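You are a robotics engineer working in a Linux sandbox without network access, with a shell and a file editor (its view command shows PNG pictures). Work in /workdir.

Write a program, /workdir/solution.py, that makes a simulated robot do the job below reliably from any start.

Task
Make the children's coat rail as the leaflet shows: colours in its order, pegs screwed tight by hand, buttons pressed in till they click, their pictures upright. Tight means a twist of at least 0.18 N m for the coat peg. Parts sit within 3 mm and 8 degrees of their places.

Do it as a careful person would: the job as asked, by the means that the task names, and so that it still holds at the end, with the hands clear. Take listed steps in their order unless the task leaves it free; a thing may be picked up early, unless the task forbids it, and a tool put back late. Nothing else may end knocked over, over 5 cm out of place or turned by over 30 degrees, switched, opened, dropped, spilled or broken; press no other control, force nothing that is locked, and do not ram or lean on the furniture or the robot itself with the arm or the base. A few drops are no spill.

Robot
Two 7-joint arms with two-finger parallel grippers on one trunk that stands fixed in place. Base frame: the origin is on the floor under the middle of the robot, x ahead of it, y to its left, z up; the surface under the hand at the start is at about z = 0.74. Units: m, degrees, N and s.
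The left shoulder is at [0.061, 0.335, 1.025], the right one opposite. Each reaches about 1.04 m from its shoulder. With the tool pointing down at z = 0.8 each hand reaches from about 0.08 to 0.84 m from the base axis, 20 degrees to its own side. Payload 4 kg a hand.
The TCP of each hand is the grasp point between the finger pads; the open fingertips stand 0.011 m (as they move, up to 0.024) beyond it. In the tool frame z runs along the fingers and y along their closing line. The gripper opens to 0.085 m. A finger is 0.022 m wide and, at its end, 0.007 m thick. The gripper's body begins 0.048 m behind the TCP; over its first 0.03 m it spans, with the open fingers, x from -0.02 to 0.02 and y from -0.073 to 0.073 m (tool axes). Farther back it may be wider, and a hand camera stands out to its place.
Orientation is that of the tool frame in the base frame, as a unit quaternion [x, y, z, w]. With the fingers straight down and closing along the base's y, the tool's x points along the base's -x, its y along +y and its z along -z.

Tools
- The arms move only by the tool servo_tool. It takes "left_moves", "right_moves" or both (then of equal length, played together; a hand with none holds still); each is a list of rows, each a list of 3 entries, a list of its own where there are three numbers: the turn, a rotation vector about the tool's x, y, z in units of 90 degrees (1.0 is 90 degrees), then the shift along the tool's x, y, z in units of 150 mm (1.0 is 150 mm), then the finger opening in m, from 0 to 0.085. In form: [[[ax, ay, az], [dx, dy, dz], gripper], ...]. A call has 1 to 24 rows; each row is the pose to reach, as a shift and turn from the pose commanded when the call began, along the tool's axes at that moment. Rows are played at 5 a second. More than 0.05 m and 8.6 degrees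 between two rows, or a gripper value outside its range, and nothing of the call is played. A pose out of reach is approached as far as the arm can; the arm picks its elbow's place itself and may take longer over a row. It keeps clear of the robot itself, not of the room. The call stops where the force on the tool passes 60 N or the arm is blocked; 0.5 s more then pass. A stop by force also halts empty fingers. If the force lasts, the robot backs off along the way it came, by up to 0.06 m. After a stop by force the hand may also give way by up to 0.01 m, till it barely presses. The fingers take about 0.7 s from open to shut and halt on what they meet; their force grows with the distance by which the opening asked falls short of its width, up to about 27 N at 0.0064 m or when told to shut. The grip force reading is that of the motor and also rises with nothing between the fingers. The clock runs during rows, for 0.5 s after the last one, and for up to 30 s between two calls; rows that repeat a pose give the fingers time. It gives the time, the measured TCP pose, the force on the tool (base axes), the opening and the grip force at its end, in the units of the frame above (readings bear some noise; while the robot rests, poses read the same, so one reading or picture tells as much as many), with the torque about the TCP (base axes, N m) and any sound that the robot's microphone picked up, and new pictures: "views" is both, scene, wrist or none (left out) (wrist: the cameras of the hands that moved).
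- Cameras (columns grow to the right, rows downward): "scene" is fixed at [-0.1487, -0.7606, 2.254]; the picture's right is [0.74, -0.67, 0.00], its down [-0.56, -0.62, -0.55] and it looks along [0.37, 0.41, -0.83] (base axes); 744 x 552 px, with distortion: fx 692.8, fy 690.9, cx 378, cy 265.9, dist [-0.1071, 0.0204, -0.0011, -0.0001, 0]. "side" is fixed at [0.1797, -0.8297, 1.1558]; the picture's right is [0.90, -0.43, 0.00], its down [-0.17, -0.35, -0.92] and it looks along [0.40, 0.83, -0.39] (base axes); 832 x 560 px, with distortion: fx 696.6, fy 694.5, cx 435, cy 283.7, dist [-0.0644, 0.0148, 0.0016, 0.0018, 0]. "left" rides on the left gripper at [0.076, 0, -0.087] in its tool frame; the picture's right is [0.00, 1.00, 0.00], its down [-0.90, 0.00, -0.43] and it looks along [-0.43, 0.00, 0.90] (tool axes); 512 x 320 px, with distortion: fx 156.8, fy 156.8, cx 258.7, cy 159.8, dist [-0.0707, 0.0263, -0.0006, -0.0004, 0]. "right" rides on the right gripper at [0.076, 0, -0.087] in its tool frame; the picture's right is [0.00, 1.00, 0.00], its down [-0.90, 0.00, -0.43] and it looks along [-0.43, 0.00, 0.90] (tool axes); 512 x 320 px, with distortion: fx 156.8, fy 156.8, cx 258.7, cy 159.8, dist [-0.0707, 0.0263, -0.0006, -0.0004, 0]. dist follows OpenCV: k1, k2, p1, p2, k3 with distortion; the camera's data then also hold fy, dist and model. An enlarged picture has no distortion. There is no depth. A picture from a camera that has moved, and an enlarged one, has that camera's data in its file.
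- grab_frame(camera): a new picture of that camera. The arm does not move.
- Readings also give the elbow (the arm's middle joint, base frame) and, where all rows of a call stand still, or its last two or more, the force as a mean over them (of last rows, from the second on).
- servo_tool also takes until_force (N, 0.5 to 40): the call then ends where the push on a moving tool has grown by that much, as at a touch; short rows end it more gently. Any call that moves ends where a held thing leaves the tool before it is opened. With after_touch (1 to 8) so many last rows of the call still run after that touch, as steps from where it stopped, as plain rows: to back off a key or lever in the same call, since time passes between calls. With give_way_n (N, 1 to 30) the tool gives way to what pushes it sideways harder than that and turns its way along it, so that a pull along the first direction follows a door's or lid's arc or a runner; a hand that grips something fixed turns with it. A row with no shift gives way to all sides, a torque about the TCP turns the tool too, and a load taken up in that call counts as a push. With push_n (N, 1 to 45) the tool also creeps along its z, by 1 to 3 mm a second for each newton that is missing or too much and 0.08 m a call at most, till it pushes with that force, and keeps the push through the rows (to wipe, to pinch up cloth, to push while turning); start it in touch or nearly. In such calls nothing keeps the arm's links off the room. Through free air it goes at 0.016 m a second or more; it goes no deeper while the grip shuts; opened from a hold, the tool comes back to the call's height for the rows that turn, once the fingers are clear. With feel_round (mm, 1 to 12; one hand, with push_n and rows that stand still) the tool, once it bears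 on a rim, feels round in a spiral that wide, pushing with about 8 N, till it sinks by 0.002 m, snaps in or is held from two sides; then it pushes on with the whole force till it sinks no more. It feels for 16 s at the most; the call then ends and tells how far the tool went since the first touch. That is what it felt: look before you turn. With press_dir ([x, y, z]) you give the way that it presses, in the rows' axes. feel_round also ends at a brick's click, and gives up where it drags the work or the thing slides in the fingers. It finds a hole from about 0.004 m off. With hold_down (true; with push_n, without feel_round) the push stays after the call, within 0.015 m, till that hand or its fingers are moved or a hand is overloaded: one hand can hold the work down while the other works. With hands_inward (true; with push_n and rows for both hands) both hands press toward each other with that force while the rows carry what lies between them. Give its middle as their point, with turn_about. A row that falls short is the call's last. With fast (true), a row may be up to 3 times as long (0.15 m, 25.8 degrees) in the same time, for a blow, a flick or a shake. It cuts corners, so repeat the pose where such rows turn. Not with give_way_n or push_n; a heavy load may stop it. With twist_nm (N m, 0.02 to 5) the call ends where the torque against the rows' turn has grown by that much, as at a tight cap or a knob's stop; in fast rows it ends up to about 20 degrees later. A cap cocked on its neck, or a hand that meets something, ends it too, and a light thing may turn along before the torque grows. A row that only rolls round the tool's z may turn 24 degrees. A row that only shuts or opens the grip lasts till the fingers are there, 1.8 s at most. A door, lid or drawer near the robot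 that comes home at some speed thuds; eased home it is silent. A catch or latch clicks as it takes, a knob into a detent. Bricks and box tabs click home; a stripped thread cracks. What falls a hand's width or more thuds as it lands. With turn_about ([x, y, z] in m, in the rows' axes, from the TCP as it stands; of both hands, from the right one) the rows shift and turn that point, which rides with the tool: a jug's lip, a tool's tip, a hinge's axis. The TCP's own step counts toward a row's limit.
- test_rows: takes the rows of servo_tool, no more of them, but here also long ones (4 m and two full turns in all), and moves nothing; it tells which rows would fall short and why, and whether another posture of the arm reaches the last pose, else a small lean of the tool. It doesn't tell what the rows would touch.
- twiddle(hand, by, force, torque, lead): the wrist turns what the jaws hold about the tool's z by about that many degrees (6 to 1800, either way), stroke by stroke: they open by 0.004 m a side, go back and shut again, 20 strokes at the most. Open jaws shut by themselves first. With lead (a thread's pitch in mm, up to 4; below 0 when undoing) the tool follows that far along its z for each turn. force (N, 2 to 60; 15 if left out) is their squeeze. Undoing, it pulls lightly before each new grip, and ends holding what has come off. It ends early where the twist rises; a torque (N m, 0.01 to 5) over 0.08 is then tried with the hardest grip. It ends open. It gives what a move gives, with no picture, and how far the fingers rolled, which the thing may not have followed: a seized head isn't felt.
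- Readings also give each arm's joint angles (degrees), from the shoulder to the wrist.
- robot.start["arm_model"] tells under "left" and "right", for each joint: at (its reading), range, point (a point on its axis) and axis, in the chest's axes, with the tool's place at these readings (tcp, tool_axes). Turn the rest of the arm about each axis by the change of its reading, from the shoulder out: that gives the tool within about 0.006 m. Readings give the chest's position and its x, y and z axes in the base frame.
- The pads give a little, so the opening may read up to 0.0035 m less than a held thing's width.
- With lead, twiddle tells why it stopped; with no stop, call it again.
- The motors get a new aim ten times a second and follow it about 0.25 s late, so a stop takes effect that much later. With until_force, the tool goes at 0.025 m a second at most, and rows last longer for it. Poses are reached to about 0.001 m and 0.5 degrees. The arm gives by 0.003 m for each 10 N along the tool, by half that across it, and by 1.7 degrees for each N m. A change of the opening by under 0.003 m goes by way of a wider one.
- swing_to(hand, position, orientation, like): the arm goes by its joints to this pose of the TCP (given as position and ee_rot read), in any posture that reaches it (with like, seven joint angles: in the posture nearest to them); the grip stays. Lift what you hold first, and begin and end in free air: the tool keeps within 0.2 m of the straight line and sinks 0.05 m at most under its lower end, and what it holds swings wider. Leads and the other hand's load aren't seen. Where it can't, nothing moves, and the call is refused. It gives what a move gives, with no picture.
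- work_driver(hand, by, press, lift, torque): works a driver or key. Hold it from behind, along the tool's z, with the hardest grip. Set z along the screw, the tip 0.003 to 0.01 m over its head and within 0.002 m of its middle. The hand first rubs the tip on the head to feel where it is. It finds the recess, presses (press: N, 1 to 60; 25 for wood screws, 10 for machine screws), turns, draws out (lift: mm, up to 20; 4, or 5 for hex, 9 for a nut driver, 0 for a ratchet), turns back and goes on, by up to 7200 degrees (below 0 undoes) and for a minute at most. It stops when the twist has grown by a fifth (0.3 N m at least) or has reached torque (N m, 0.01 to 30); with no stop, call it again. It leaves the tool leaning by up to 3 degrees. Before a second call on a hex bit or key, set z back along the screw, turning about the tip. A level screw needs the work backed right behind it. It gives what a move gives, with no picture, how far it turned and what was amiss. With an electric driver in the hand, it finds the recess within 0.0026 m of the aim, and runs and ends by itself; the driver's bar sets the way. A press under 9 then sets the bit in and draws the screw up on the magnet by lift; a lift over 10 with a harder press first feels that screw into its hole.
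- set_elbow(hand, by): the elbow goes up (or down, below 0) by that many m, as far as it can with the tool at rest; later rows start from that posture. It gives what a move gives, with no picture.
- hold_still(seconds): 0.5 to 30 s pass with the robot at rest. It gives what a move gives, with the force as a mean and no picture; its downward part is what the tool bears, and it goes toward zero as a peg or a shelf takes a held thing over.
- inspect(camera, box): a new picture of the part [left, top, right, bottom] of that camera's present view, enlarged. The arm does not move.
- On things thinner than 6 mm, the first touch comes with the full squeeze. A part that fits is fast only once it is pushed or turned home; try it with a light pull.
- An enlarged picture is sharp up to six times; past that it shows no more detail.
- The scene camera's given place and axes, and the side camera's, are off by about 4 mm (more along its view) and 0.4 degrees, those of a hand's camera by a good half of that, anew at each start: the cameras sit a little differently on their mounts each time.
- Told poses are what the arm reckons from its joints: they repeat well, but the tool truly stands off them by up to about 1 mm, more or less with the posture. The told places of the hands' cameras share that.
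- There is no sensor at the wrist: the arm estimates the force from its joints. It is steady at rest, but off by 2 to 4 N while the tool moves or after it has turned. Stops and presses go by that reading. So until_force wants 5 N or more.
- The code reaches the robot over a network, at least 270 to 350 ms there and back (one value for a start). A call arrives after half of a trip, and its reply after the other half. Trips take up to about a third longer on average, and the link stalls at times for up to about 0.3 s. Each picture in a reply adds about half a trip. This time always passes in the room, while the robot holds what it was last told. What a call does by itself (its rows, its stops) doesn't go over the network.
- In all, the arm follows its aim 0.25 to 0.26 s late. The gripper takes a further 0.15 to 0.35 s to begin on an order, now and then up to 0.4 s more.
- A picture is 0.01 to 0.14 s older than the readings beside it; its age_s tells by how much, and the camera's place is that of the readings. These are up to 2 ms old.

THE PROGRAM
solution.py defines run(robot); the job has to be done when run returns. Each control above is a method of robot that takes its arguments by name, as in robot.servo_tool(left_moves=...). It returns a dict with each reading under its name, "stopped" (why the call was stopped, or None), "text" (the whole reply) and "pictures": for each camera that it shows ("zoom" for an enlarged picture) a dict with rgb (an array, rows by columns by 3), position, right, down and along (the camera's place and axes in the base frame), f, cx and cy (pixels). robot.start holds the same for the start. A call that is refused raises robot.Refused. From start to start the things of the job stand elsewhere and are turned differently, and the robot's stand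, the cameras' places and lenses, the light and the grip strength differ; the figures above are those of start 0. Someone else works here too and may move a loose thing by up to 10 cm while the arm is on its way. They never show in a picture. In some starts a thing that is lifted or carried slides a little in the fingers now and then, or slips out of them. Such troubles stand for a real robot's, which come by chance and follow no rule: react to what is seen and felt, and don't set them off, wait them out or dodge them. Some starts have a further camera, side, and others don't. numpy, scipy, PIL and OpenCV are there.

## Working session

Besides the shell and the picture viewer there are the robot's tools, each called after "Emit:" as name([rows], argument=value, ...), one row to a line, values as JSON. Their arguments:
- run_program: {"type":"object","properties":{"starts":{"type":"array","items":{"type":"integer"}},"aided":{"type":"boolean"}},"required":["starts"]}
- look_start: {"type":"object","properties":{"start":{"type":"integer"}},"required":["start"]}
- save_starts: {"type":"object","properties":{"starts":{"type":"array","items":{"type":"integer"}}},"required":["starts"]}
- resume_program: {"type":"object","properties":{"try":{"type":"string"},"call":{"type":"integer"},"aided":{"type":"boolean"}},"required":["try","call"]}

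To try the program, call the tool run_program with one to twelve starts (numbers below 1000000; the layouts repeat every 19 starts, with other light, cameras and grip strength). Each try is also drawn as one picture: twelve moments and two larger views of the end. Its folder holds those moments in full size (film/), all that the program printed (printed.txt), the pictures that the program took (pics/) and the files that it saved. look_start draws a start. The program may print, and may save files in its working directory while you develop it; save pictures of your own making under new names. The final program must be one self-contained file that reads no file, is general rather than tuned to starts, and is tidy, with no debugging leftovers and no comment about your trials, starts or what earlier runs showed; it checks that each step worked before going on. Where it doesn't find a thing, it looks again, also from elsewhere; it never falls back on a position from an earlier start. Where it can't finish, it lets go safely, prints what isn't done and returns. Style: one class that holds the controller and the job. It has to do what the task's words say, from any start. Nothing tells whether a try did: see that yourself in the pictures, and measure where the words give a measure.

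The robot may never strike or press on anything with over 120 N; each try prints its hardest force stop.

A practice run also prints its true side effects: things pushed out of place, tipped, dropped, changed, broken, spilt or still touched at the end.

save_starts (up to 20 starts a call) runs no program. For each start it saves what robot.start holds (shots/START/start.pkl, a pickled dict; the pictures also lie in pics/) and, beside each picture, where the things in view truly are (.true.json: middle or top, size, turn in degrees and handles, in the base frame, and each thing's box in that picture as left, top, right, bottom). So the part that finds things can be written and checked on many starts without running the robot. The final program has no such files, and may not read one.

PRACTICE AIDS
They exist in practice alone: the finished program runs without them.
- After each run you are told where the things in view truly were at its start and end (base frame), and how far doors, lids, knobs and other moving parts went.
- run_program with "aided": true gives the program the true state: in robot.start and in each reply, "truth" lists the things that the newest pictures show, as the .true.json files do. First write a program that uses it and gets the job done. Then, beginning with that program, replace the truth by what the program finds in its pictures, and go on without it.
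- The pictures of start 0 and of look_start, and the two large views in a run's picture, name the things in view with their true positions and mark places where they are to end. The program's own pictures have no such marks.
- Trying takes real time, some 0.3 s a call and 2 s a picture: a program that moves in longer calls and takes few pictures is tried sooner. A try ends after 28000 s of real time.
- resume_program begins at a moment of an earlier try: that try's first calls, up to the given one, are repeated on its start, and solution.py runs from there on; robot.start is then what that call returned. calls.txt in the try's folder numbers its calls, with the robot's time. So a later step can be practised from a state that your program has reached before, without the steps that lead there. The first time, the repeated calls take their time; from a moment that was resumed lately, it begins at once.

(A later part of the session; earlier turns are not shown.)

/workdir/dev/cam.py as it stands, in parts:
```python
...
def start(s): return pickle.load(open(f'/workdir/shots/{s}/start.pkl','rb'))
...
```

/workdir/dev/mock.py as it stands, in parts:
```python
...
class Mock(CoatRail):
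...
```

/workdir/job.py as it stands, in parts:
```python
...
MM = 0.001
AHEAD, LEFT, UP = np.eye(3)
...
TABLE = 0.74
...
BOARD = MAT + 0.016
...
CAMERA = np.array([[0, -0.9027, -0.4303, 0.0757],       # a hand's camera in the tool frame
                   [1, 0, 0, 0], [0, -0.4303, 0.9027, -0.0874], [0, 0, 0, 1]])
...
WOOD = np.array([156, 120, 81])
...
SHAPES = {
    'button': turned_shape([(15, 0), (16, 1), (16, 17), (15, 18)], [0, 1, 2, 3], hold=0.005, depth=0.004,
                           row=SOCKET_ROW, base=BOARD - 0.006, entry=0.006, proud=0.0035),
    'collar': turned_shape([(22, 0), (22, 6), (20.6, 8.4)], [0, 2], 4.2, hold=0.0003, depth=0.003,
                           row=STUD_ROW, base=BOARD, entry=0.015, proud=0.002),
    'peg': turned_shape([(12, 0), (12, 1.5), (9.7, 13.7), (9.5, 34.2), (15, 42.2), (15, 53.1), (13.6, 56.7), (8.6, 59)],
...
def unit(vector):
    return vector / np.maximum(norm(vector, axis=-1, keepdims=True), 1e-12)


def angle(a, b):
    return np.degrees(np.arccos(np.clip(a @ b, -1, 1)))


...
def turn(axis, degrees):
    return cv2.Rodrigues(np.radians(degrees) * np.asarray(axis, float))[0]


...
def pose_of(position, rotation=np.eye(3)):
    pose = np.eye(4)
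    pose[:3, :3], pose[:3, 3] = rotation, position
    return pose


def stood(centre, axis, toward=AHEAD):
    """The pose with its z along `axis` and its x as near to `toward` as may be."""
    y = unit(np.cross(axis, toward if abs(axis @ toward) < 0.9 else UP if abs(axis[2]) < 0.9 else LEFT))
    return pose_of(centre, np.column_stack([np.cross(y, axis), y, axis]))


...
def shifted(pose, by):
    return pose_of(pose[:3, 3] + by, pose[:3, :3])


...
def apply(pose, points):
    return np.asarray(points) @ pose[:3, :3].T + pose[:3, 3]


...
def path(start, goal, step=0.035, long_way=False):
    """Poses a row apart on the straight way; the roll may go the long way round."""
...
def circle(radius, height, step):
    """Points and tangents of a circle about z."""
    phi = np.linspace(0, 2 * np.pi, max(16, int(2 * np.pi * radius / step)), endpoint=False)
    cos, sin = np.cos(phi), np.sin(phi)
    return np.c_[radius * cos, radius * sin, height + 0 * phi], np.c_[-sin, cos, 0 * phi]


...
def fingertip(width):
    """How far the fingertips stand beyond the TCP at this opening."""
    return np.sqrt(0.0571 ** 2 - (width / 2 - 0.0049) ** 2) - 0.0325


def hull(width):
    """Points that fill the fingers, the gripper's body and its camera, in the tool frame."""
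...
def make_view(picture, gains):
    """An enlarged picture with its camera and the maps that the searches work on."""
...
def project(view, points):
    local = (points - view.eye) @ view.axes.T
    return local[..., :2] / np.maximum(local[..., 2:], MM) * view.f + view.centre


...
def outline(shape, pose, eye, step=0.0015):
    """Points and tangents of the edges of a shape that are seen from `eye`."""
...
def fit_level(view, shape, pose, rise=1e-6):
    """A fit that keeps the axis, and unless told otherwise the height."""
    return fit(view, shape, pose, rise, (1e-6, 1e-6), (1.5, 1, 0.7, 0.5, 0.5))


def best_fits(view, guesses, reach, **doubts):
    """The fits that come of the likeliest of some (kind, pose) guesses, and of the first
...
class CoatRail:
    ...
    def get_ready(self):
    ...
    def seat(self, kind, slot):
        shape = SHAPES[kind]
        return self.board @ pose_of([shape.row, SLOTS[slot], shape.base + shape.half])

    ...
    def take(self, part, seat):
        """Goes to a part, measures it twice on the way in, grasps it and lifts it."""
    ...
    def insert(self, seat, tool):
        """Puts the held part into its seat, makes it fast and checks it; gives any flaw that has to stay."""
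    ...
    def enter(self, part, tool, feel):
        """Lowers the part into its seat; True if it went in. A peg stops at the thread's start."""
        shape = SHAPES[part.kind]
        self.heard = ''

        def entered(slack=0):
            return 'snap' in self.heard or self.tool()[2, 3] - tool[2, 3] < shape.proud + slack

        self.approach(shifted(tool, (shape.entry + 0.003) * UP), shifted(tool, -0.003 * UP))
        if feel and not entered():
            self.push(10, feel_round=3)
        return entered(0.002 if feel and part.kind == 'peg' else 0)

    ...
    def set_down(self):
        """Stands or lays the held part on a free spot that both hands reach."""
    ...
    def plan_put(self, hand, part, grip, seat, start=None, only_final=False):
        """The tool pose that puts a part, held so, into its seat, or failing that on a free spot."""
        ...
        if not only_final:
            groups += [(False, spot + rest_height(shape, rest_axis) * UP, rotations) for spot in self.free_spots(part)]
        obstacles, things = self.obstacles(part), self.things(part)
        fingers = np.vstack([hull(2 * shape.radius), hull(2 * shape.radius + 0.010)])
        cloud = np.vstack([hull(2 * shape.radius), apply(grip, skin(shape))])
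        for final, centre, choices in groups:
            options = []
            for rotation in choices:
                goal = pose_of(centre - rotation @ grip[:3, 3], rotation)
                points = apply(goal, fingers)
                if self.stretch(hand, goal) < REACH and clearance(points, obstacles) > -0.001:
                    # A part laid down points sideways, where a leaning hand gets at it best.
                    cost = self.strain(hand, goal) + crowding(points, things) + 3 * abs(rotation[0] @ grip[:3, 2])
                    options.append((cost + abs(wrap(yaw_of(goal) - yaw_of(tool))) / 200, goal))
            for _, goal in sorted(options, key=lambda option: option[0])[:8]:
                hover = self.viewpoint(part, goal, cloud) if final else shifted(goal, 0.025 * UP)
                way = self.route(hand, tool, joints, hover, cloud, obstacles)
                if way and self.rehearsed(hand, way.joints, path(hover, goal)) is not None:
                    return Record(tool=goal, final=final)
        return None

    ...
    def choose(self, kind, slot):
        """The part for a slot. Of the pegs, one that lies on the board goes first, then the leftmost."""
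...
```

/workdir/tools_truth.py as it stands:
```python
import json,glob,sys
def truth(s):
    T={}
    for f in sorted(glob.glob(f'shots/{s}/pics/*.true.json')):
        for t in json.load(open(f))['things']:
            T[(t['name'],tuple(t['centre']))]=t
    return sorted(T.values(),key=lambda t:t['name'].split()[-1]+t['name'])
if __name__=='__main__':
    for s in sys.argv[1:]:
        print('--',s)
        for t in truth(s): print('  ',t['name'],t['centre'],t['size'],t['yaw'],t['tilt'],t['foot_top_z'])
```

View /workdir/dev/s48_sheet2.png

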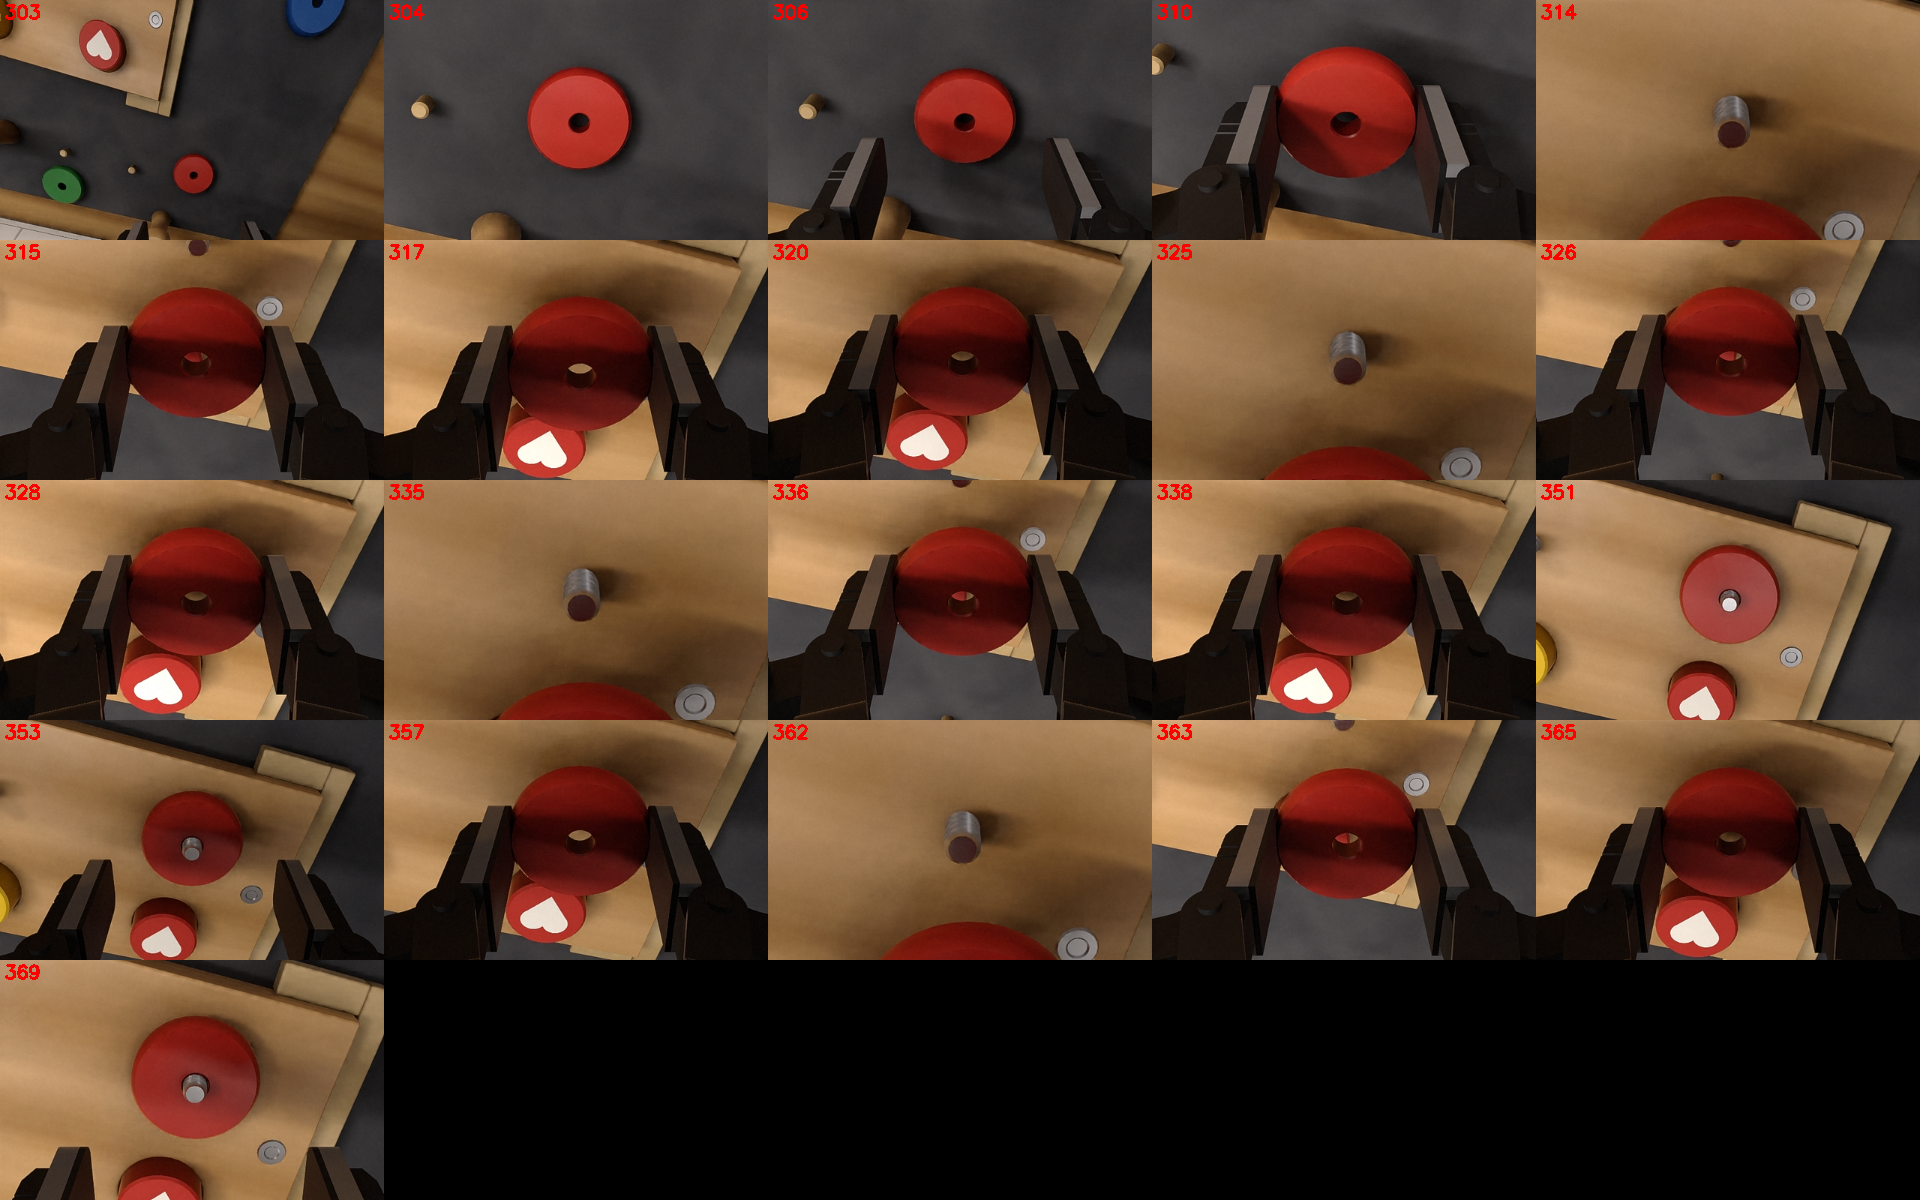

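```bash
cd /workdir && cat runs/017_start48/pics/317_zoom.json && cat > dev/s48.py <<'E'
import sys, json, numpy as np, cv2
sys.path.insert(0,'/workdir')
from job import *
from PIL import Image
def load(run,n):
    j=json.load(open(f'{run}/pics/{n:03d}_zoom.json'))
    j['rgb']=np.array(Image.open(f'{run}/pics/{n:03d}_zoom.png').convert('RGB'))
    if 'f' not in j: j['f']=j['fx']
    return j
run='runs/017_start48'
tints=[make_view(load(run,n),np.ones(3)).tint for n in (48,49,50,52,53,55,57,58,59,62,63,64,67,68,69)]
gains=WOOD/np.median(tints,axis=0); print('gains',gains)
shape=SHAPES['collar']
grip=pose_of([0,0,fingertip(0.044)-shape.depth+shape.hold],np.diag([-1.,1,-1]))
print('nominal',grip[:3,3]*1000)
tiles=[]
for n in (310,315,317,320,326,328,336,338,None,357,363,365):
    if n is None:
        grip=pose_of([0,0,fingertip(0.044)-shape.depth+shape.hold],np.diag([-1.,1,-1])); continue
    p=load(run,n); view=make_view(p,gains)
    tool=pose_of(view.eye,view.axes.T)@inv(CAMERA); pivot=pose_of(shape.hold*UP)
    axis=unit(grip[:3,2]*[1,0,1])
    expected=tool@pose_of(grip[:3,3],np.column_stack([np.cross(LEFT,axis),LEFT,axis]))
    for pitches,reach in (([0],0.004),(range(-48,49,8),0.014)):
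        guesses=[('collar',expected@pivot@pose_of(0,turn(LEFT,pitch))@inv(pivot)) for pitch in pitches]
        fits=best_fits(view,guesses,reach,tilt=(1e-6,0.1)); best=fits[0]
        if best.score>0.55: break
    pose=best.pose; s2=None
    if angle(pose[:3,2],-tool[:3,2])<2:
        s2,pose=fit_level(view,shape,stood(pose[:3,3],-tool[:3,2]),0.005)
    pose=stood(pose[:3,3],pose[:3,2],(tool@grip)[:3,0])
    grip=inv(tool)@pose
    print(n,'pitches',len(pitches),'score %.2f'%best.score,s2 and round(s2,2),'grip mm',np.round(grip[:3,3]*1000,1),'pitch %.1f'%angle(grip[:3,2],-UP), [ (round(f.score,2), np.round((inv(tool)@f.pose)[:3,3]*1000,1).tolist()) for f in fits[:3]])
    im=p['rgb'][...,::-1].copy()
    for q in project(view,outline(shape,pose,view.eye)[0]): cv2.circle(im,(int(round(q[0])),int(round(q[1]))),1,(0,255,0),-1)
    im=cv2.resize(im,(480,300)); cv2.putText(im,str(n),(4,18),0,0.6,(255,255,0),2); tiles.append(im)
while len(tiles)%4: tiles.append(np.zeros_like(tiles[0]))
cv2.imwrite('dev/s48_fit.png',np.vstack([np.hstack(tiles[i:i+4]) for i in range(0,len(tiles),4)]))
E
python3 dev/s48.py
```

```text
{"position": [0.4672, 0.1419, 0.8954], "right": [-0.2504, 0.9682, -0.0012], "down": [0.8765, 0.2272, 0.4244], "along": [0.4111, 0.1052, -0.9055], "f": 571.5, "cx": 256.5, "cy": 55.8, "age_s": 0.055}gains [1.         1.02564103 1.09459459]
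nominal [ 0.          0.         19.27935389]
310 pitches 1 score 0.82 0.82 grip mm [-2.3  1.1 22.7] pitch 0.0 [(np.float64(0.82), [-2.4, 1.0, 22.8]), (np.float64(0.75), [-2.2, 1.0, 22.5])]
315 pitches 1 score 0.81 0.81 grip mm [-2.6  1.  23. ] pitch 0.0 [(np.float64(0.81), [-2.7, 1.0, 23.0]), (np.float64(0.81), [-2.7, 1.0, 23.0])]
317 pitches 1 score 0.82 0.83 grip mm [-2.8  1.  17.3] pitch 0.0 [(np.float64(0.82), [-2.9, 1.0, 17.5]), (np.float64(0.35), [-2.6, 1.0, 22.6])]
320 pitches 1 score 0.82 0.81 grip mm [-2.8  1.  17.3] pitch 0.0 [(np.float64(0.82), [-3.0, 1.0, 17.5]), (np.float64(0.82), [-3.0, 1.0, 17.5])]
326 pitches 1 score 0.81 0.82 grip mm [-2.7  1.  17.2] pitch 0.0 [(np.float64(0.81), [-2.7, 1.0, 17.2]), (np.float64(0.81), [-2.7, 1.0, 17.2])]
328 pitches 1 score 0.84 0.83 grip mm [-2.8  1.  17.3] pitch 0.0 [(np.float64(0.84), [-3.1, 1.0, 17.6]), (np.float64(0.84), [-3.1, 1.0, 17.6])]
336 pitches 1 score 0.82 0.82 grip mm [-2.9  1.  17.4] pitch 0.0 [(np.float64(0.82), [-2.8, 1.0, 17.2]), (np.float64(0.82), [-2.8, 1.0, 17.2])]
338 pitches 1 score 0.82 0.83 grip mm [-2.8  1.  17.3] pitch 0.0 [(np.float64(0.82), [-2.9, 1.0, 17.5]), (np.float64(0.82), [-3.0, 1.0, 17.5])]
357 pitches 1 score 0.81 0.82 grip mm [-2.4  1.  23.5] pitch 0.0 [(np.float64(0.81), [-2.5, 1.0, 23.6]), (np.float64(0.64), [-1.7, 0.8, 22.5])]
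363 pitches 1 score 0.81 0.79 grip mm [-2.3  1.  23.3] pitch 0.0 [(np.float64(0.81), [-2.2, 1.0, 23.2]), (np.float64(0.81), [-2.2, 1.0, 23.2])]
365 pitches 1 score 0.83 0.8 grip mm [-2.3  1.  23.4] pitch 0.0 [(np.float64(0.83), [-2.4, 1.0, 23.5]), (np.float64(0.83), [-2.4, 1.0, 23.5])]
```

View /workdir/dev/s48_fit.png

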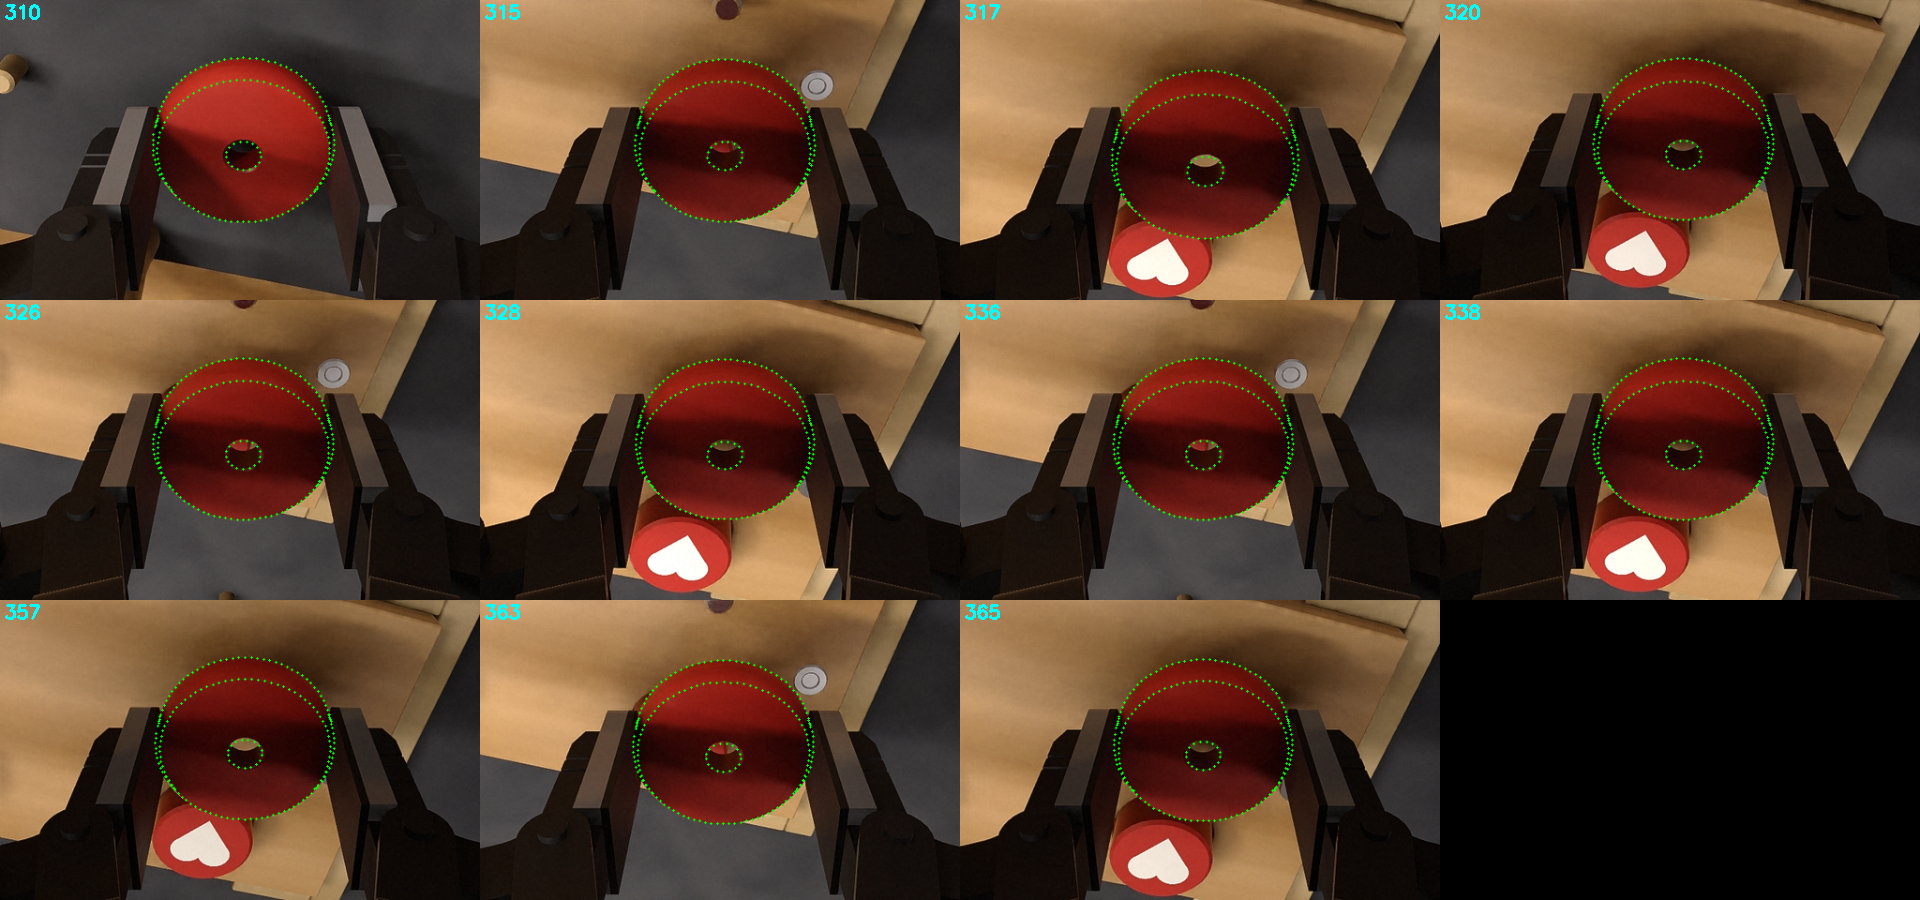

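```bash
cd /workdir && python3 - <<'E'
s=open('job.py').read()
old='''        """Lowers the part into its seat; True if it went in. A peg stops at the thread's start."""
        shape = SHAPES[part.kind]
        self.heard = ''

        def entered(slack=0):
            return 'snap' in self.heard or self.tool()[2, 3] - tool[2, 3] < shape.proud + slack
'''
new='''        """Lowers the part into its seat; True if it went in. A peg stops at the thread's start,
        and a part that has slid up between the fingers stops where their tips meet the board."""
        shape = SHAPES[part.kind]
        overhang = BOARD - apply(tool, hull(2 * shape.radius))[:, 2].min()
        proud = max(shape.proud, min(overhang + 0.002, shape.entry / 2))
        self.heard = ''

        def entered(slack=0):
            return 'snap' in self.heard or self.tool()[2, 3] - tool[2, 3] < proud + slack
'''
assert s.count(old)==1; s=s.replace(old,new)
old='''                goal = pose_of(centre - rotation @ grip[:3, 3], rotation)
                points = apply(goal, fingers)
'''
new='''                goal = pose_of(centre - rotation @ grip[:3, 3], rotation)
                if part is self.held and not final:
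                    # It may have slid up between the fingers, so that their tips reach the table first.
                    goal = shifted(goal, np.clip(TABLE - apply(goal, fingers)[:, 2].min(), 0, 0.01) * UP)
                points = apply(goal, fingers)
'''
assert s.count(old)==1; s=s.replace(old,new)
open('job.py','w').write(s)
E
diff dev/job_v6.py job.py; python3 -m py_compile job.py; sed -n 1,200p dev/stress.py; cat dev/make.py
```

```text
669c669,670
<         """Lowers the part into its seat; True if it went in. A peg stops at the thread's start."""
---
>         """Lowers the part into its seat; True if it went in. A peg stops at the thread's start,
>         and a part that has slid up between the fingers stops where their tips meet the board."""
670a672,673
>         overhang = BOARD - apply(tool, hull(2 * shape.radius))[:, 2].min()
>         proud = max(shape.proud, min(overhang + 0.002, shape.entry / 2))
674c677
<             return 'snap' in self.heard or self.tool()[2, 3] - tool[2, 3] < shape.proud + slack
---
>             return 'snap' in self.heard or self.tool()[2, 3] - tool[2, 3] < proud + slack
821a825,827
>                 if part is self.held and not final:
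>                     # It may have slid up between the fingers, so that their tips reach the table first.
>                     goal = shifted(goal, np.clip(TABLE - apply(goal, fingers)[:, 2].min(), 0, 0.01) * UP)
"""Planner stress: one part displaced at random (pushed, or dropped and lying), earlier steps already fitted."""
import sys,io,contextlib; sys.path.insert(0,'/workdir/dev')
from mock import *
def trial(seed,verbose=False):
    g=np.random.default_rng(seed); m=Mock(int(g.integers(19))); m.get_ready()
    kind=STEPS[g.integers(3)]; slot=int(g.integers(5))
    for k in STEPS:
        for i in range(5):
            if (k,i)==(kind,slot): break
            p=m.choose(k,i); p.pose=m.seat(k,i); p.loose=False; m.fitted.add((k,i))
        else: continue
        break
    part=m.choose(kind,slot); shape=SHAPES[kind]; dropped=g.random()<.5
    for _ in range(500):
        d=turn(UP,g.uniform(0,360))@AHEAD; c=part.pose[:3,3].copy()
        if dropped: t=g.random(); goal=[m.seat(kind,slot)[:3,3],apply(m.board,[-.175,0,0])][g.integers(2)]; c=c*(1-t)+t*goal+d*g.uniform(0,.1)
        else: c=c+d*g.uniform(.04,.1)
        axis=UP
        if dropped and (kind=='peg' or (kind=='button' and g.random()<.4)): axis=unit(turn(UP,g.uniform(0,360))@AHEAD+UP*(.07 if kind=='peg' else 0))
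        elif dropped and kind=='button' and g.random()<.3: axis=-UP
        c[2]=m.ground(c)+rest_height(shape,axis); pose=stood(c,axis)@pose_of(0,turn(UP,g.uniform(0,360)))
        pts=apply(pose,skin(shape))
        if len({m.ground(p) for p in pts})==1 and clearance(pts+.002*UP,m.obstacles(part))>0 and m.on_table(c) and apply(inv(m.board),c)[0]<.22: break
    part.pose=pose; out=io.StringIO(); t=time.time()
    with contextlib.redirect_stdout(out): m.persist(kind,slot)
    ok=(kind,slot) in m.fitted; picks=[e for e in m.events if e[0]=='pick']
    bad=[e for e in m.events if e[0] in('HIT','LIMIT')]
    print(seed,'OK ' if ok else 'FAIL','L',m.n,kind,slot,'drop' if dropped else 'push',apply(inv(m.board),c),axis,'picks',len(picks),'cpu',round(time.time()-t),*bad[:1],out.getvalue()[:70].replace('\n',';'),flush=True)
    if verbose:
        for e in m.events: print('   ',*e)
        print(out.getvalue())
    return m
if __name__=='__main__':
    if sys.argv[1]=='-v': [trial(int(a),True) for a in sys.argv[2:]]
    else:
        for seed in range(int(sys.argv[1]),int(sys.argv[2])): trial(seed)
import sys
dev=sys.argv[1] if len(sys.argv)>1 else 'job.build()'
res=sys.argv[2] if len(sys.argv)>2 else None
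open('/workdir/solution.py','w').write(open('/workdir/job.py').read()+open('/workdir/dev/trailer.py').read()+f'DEV = {dev!r}\nRESUME = {res!r}\n')
```

```bash
cd /workdir && cat > dev/slid.py <<'E'
import sys; sys.path.insert(0,'/workdir/dev')
from mock import *
for n in (10,1,5):
    m=Mock(n); m.get_ready()
    for kind in ('collar','button'):
        part=m.choose(kind,0); seat=m.seat(kind,0); m.take(part,seat); base=part.grip.copy()
        for up in (0,3,6,9):
            part.grip=shifted(base,-up*MM*UP)
            a=m.plan_put(m.hand,part,part.grip,seat); b=m.plan_put(m.hand,part,part.grip,None)
            tool=seat@inv(part.grip); sh=SHAPES[kind]
            over=BOARD-apply(tool,hull(2*sh.radius))[:,2].min()
            print(n,kind,'slid',up,'final' if a and a.final else 'spot' if a else None,'spot ok',bool(b),'overhang %.1f'%(over/MM),'proud %.1f'%(max(sh.proud,min(over+.002,sh.entry/2))/MM))
        part.grip=base; m.set_down()
E
timeout 500 python3 dev/slid.py; cp job.py solution.py; cp job.py dev/job_v7.py
```

```text
10 collar slid 0 final spot ok True overhang -1.5 proud 2.0
10 collar slid 3 spot spot ok True overhang 1.5 proud 3.5
10 collar slid 6 spot spot ok True overhang 4.5 proud 6.5
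10 collar slid 9 spot spot ok True overhang 7.5 proud 7.5
10 button slid 0 spot spot ok True overhang -4.0 proud 3.5
10 button slid 3 spot spot ok True overhang -1.0 proud 3.5
10 button slid 6 spot spot ok True overhang 2.0 proud 3.5
10 button slid 9 spot spot ok True overhang 5.0 proud 3.5
1 collar slid 0 final spot ok True overhang -1.5 proud 2.0
1 collar slid 3 spot spot ok True overhang 1.5 proud 3.5
1 collar slid 6 spot spot ok True overhang 4.5 proud 6.5
1 collar slid 9 spot spot ok True overhang 7.5 proud 7.5
1 button slid 0 spot spot ok True overhang -4.0 proud 3.5
1 button slid 3 spot spot ok True overhang -1.0 proud 3.5
1 button slid 6 spot spot ok True overhang 2.0 proud 3.5
1 button slid 9 spot spot ok True overhang 5.0 proud 3.5
5 collar slid 0 final spot ok True overhang -1.5 proud 2.0
5 collar slid 3 spot spot ok True overhang 1.5 proud 3.5
5 collar slid 6 spot spot ok True overhang 4.5 proud 6.5
5 collar slid 9 spot spot ok True overhang 7.5 proud 7.5
5 button slid 0 spot spot ok True overhang -4.0 proud 3.5
5 button slid 3 spot spot ok True overhang -1.0 proud 3.5
5 button slid 6 spot spot ok True overhang 2.0 proud 3.5
5 button slid 9 spot spot ok True overhang 5.0 proud 3.5
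```

Emit:
run_program(starts=[48])

```text
start 48: the program ran to its end; ended at 1692 s after 675 calls; force stops 0; side effects: none; picture: runs/018_start48/film.png
truly, at the start (base frame, m): red collar middle [0.682, 0.26, 0.754], turned 151.0 degrees; yellow collar middle [0.363, 0.397, 0.744], turned 110.0 degrees; green collar middle [0.732, 0.123, 0.754], turned -175.0 degrees; blue collar middle [0.517, 0.316, 0.754], turned 107.0 degrees; purple collar middle [0.448, 0.27, 0.751], turned 93.0 degrees; coat peg middle [0.749, 0.237, 0.779], turned -27.0 degrees; red heart button middle [0.665, -0.448, 0.749], turned 91.0 degrees; coat peg middle [0.688, 0.066, 0.779], turned -4.0 degrees; yellow mushroom button middle [0.482, -0.349, 0.759], turned 97.0 degrees; coat peg middle [0.689, -0.045, 0.779], turned 95.0 degrees; green tree button middle [0.614, -0.343, 0.759], turned -81.0 degrees; coat peg middle [0.726, -0.15, 0.779], turned 109.0 degrees; blue boat button middle [0.722, -0.346, 0.759], turned 92.0 degrees; coat peg middle [0.777, -0.269, 0.769], turned -62.0 degrees; purple house button middle [0.553, -0.375, 0.759], turned -110.0 degrees; peg board middle [0.563, -0.015, 0.765], turned -90.0 degrees
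truly, at the end (base frame, m): red collar middle [0.54, 0.161, 0.77], turned 115.0 degrees; yellow collar middle [0.54, 0.073, 0.77], turned 81.0 degrees; green collar middle [0.539, -0.015, 0.77], turned -136.0 degrees; blue collar middle [0.539, -0.103, 0.77], turned 92.0 degrees; purple collar middle [0.54, -0.191, 0.77], turned 154.0 degrees; coat peg middle [0.54, 0.161, 0.804], turned 3.0 degrees; red heart button middle [0.592, 0.161, 0.769], turned -90.0 degrees; coat peg middle [0.54, 0.073, 0.804], turned -22.0 degrees; yellow mushroom button middle [0.592, 0.073, 0.769], turned -90.0 degrees; coat peg middle [0.54, -0.015, 0.804], turned 41.0 degrees; green tree button middle [0.592, -0.015, 0.769], turned -89.0 degrees; coat peg middle [0.54, -0.103, 0.804], turned 51.0 degrees; blue boat button middle [0.592, -0.103, 0.769], turned -90.0 degrees; coat peg middle [0.54, -0.191, 0.804], turned -122.0 degrees; purple house button middle [0.592, -0.191, 0.769], turned -91.0 degrees
red place, collar: it has slipped out of the fingers
red place, collar: it is not where it was
red place, collar: the fingers did not close on it
While recovering: the hand did not get through: stopped in row 3 (left hand): the held thing left the tool; the commanded pose is now the measured one
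green place, collar: it has slipped out of the fingers
The rail is finished.
```

```bash
cd /workdir && python3 - <<'E'
import cv2, glob, numpy as np, os, json
fs=sorted(glob.glob('runs/018_start48/pics/*_zoom.png'))
sel=[]
for f in fs:
    n=int(os.path.basename(f)[:3])
    if 262<=n<=420: sel.append(f)
tiles=[]
for f in sel[:56]:
    im=cv2.imread(f); im=cv2.resize(im,(240,150)); cv2.putText(im,os.path.basename(f)[:3],(4,18),0,0.6,(255,255,0),2); tiles.append(im)
while len(tiles)%8: tiles.append(np.zeros_like(tiles[0]))
cv2.imwrite('dev/s48_sheet3.png',np.vstack([np.hstack(tiles[i:i+8]) for i in range(0,len(tiles),8)]))
print(len(sel))
E
```

```text
71
```

View /workdir/dev/s48_sheet3.png

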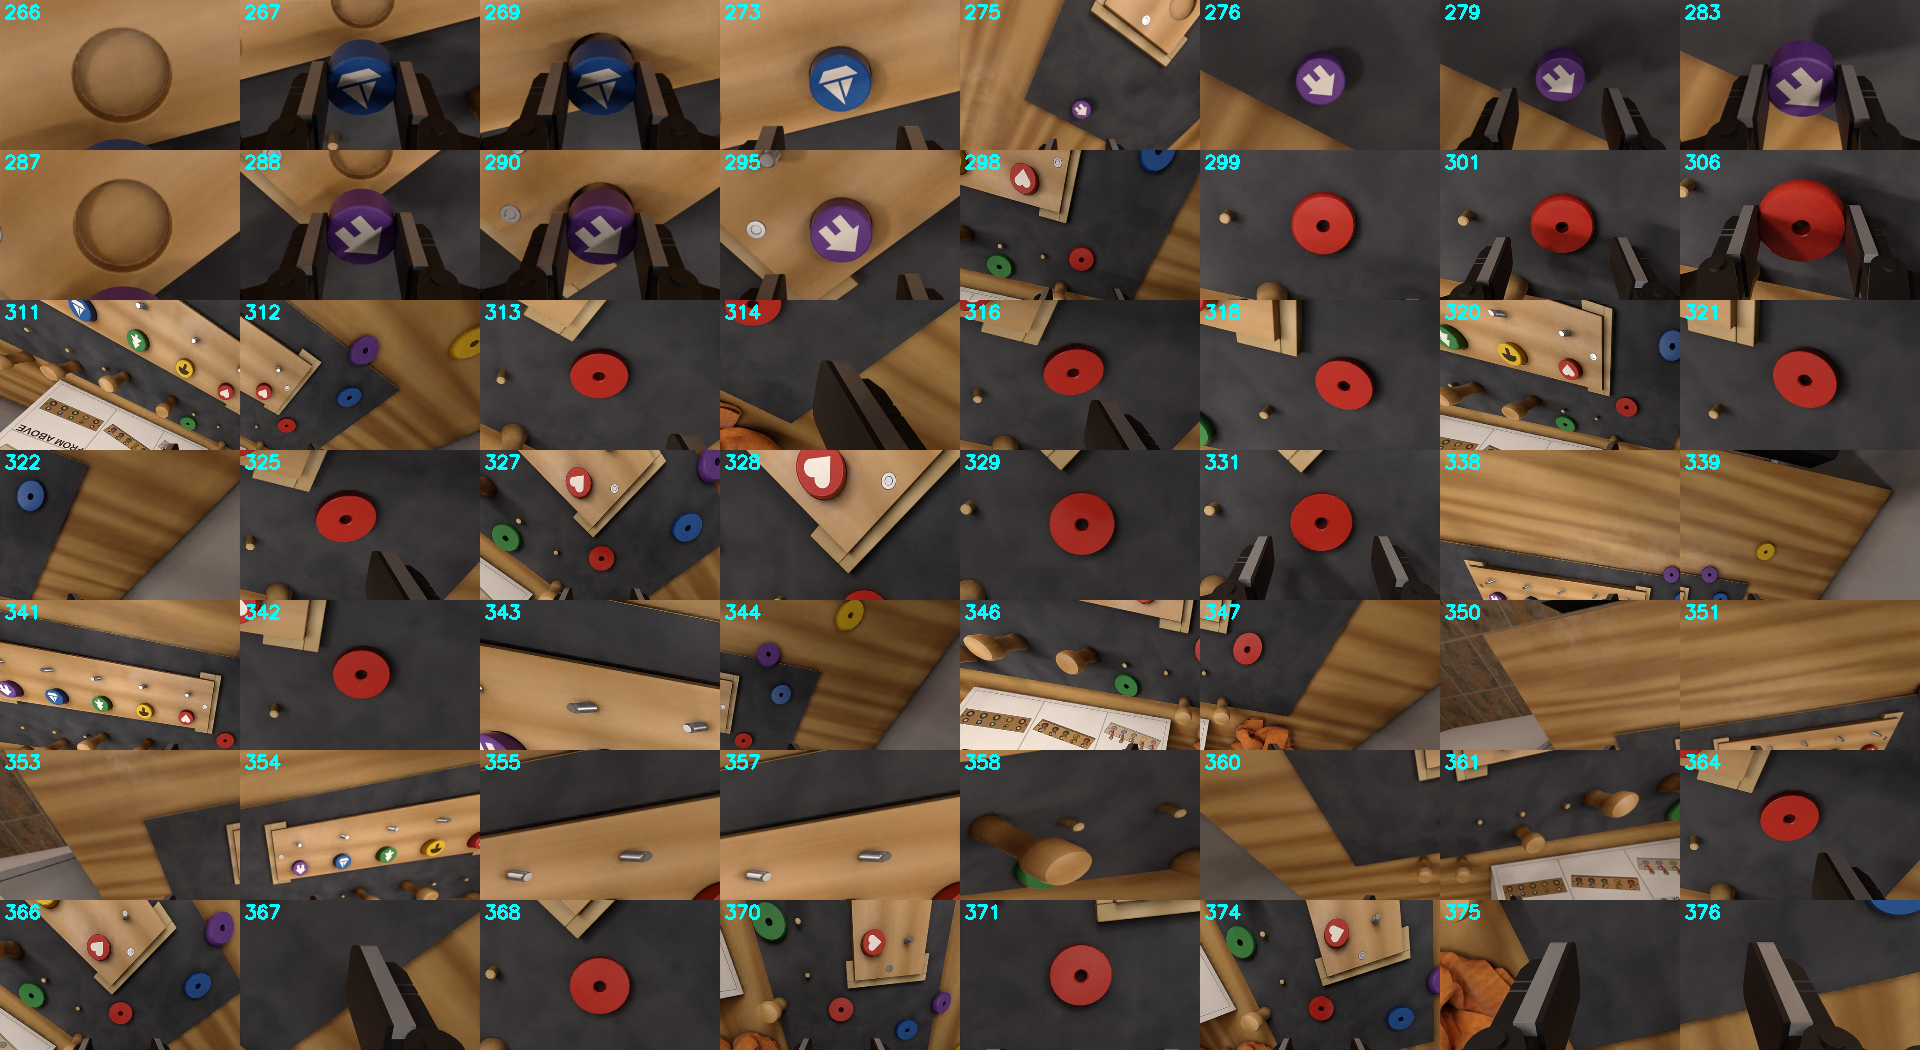

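```bash
cd /workdir && python3 - <<'E'
import cv2, glob, numpy as np, os, json
fs=sorted(glob.glob('runs/018_start48/pics/*_zoom.png'))
print([int(os.path.basename(f)[:3]) for f in fs if 370<=int(os.path.basename(f)[:3])<=520])
tiles=[]
for n in (299,301,306,329,331,371):
    im=cv2.imread(f'runs/018_start48/pics/{n}_zoom.png'); im=cv2.resize(im,(640,400),interpolation=cv2.INTER_CUBIC); cv2.putText(im,str(n),(4,18),0,0.6,(255,255,0),2); tiles.append(im)
cv2.imwrite('dev/s48_sheet4.png',np.vstack([np.hstack(tiles[i:i+3]) for i in range(0,len(tiles),3)]))
sel=[f for f in fs if 377<=int(os.path.basename(f)[:3])<=520]
tiles=[]
for f in sel[:56]:
    im=cv2.imread(f); im=cv2.resize(im,(240,150)); cv2.putText(im,os.path.basename(f)[:3],(4,18),0,0.6,(255,255,0),2); tiles.append(im)
while len(tiles)%8: tiles.append(np.zeros_like(tiles[0]))
cv2.imwrite('dev/s48_sheet5.png',np.vstack([np.hstack(tiles[i:i+8]) for i in range(0,len(tiles),8)]))
E
nproc; uptime
```

```text
[370, 371, 374, 375, 376, 377, 379, 383, 387, 393, 394, 396, 400, 404, 405, 407, 412, 414, 415, 417, 421, 425, 426, 428, 433, 435, 436, 438, 442, 446, 452, 453, 454, 455, 458, 459, 461, 465, 469, 470, 472, 477, 481, 482, 483, 485, 489, 493, 494, 497, 501, 503, 505, 506, 508, 512, 517]
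2
 18:23:07 up 12:17,  0 users,  load average: 0.07, 0.02, 0.00
```

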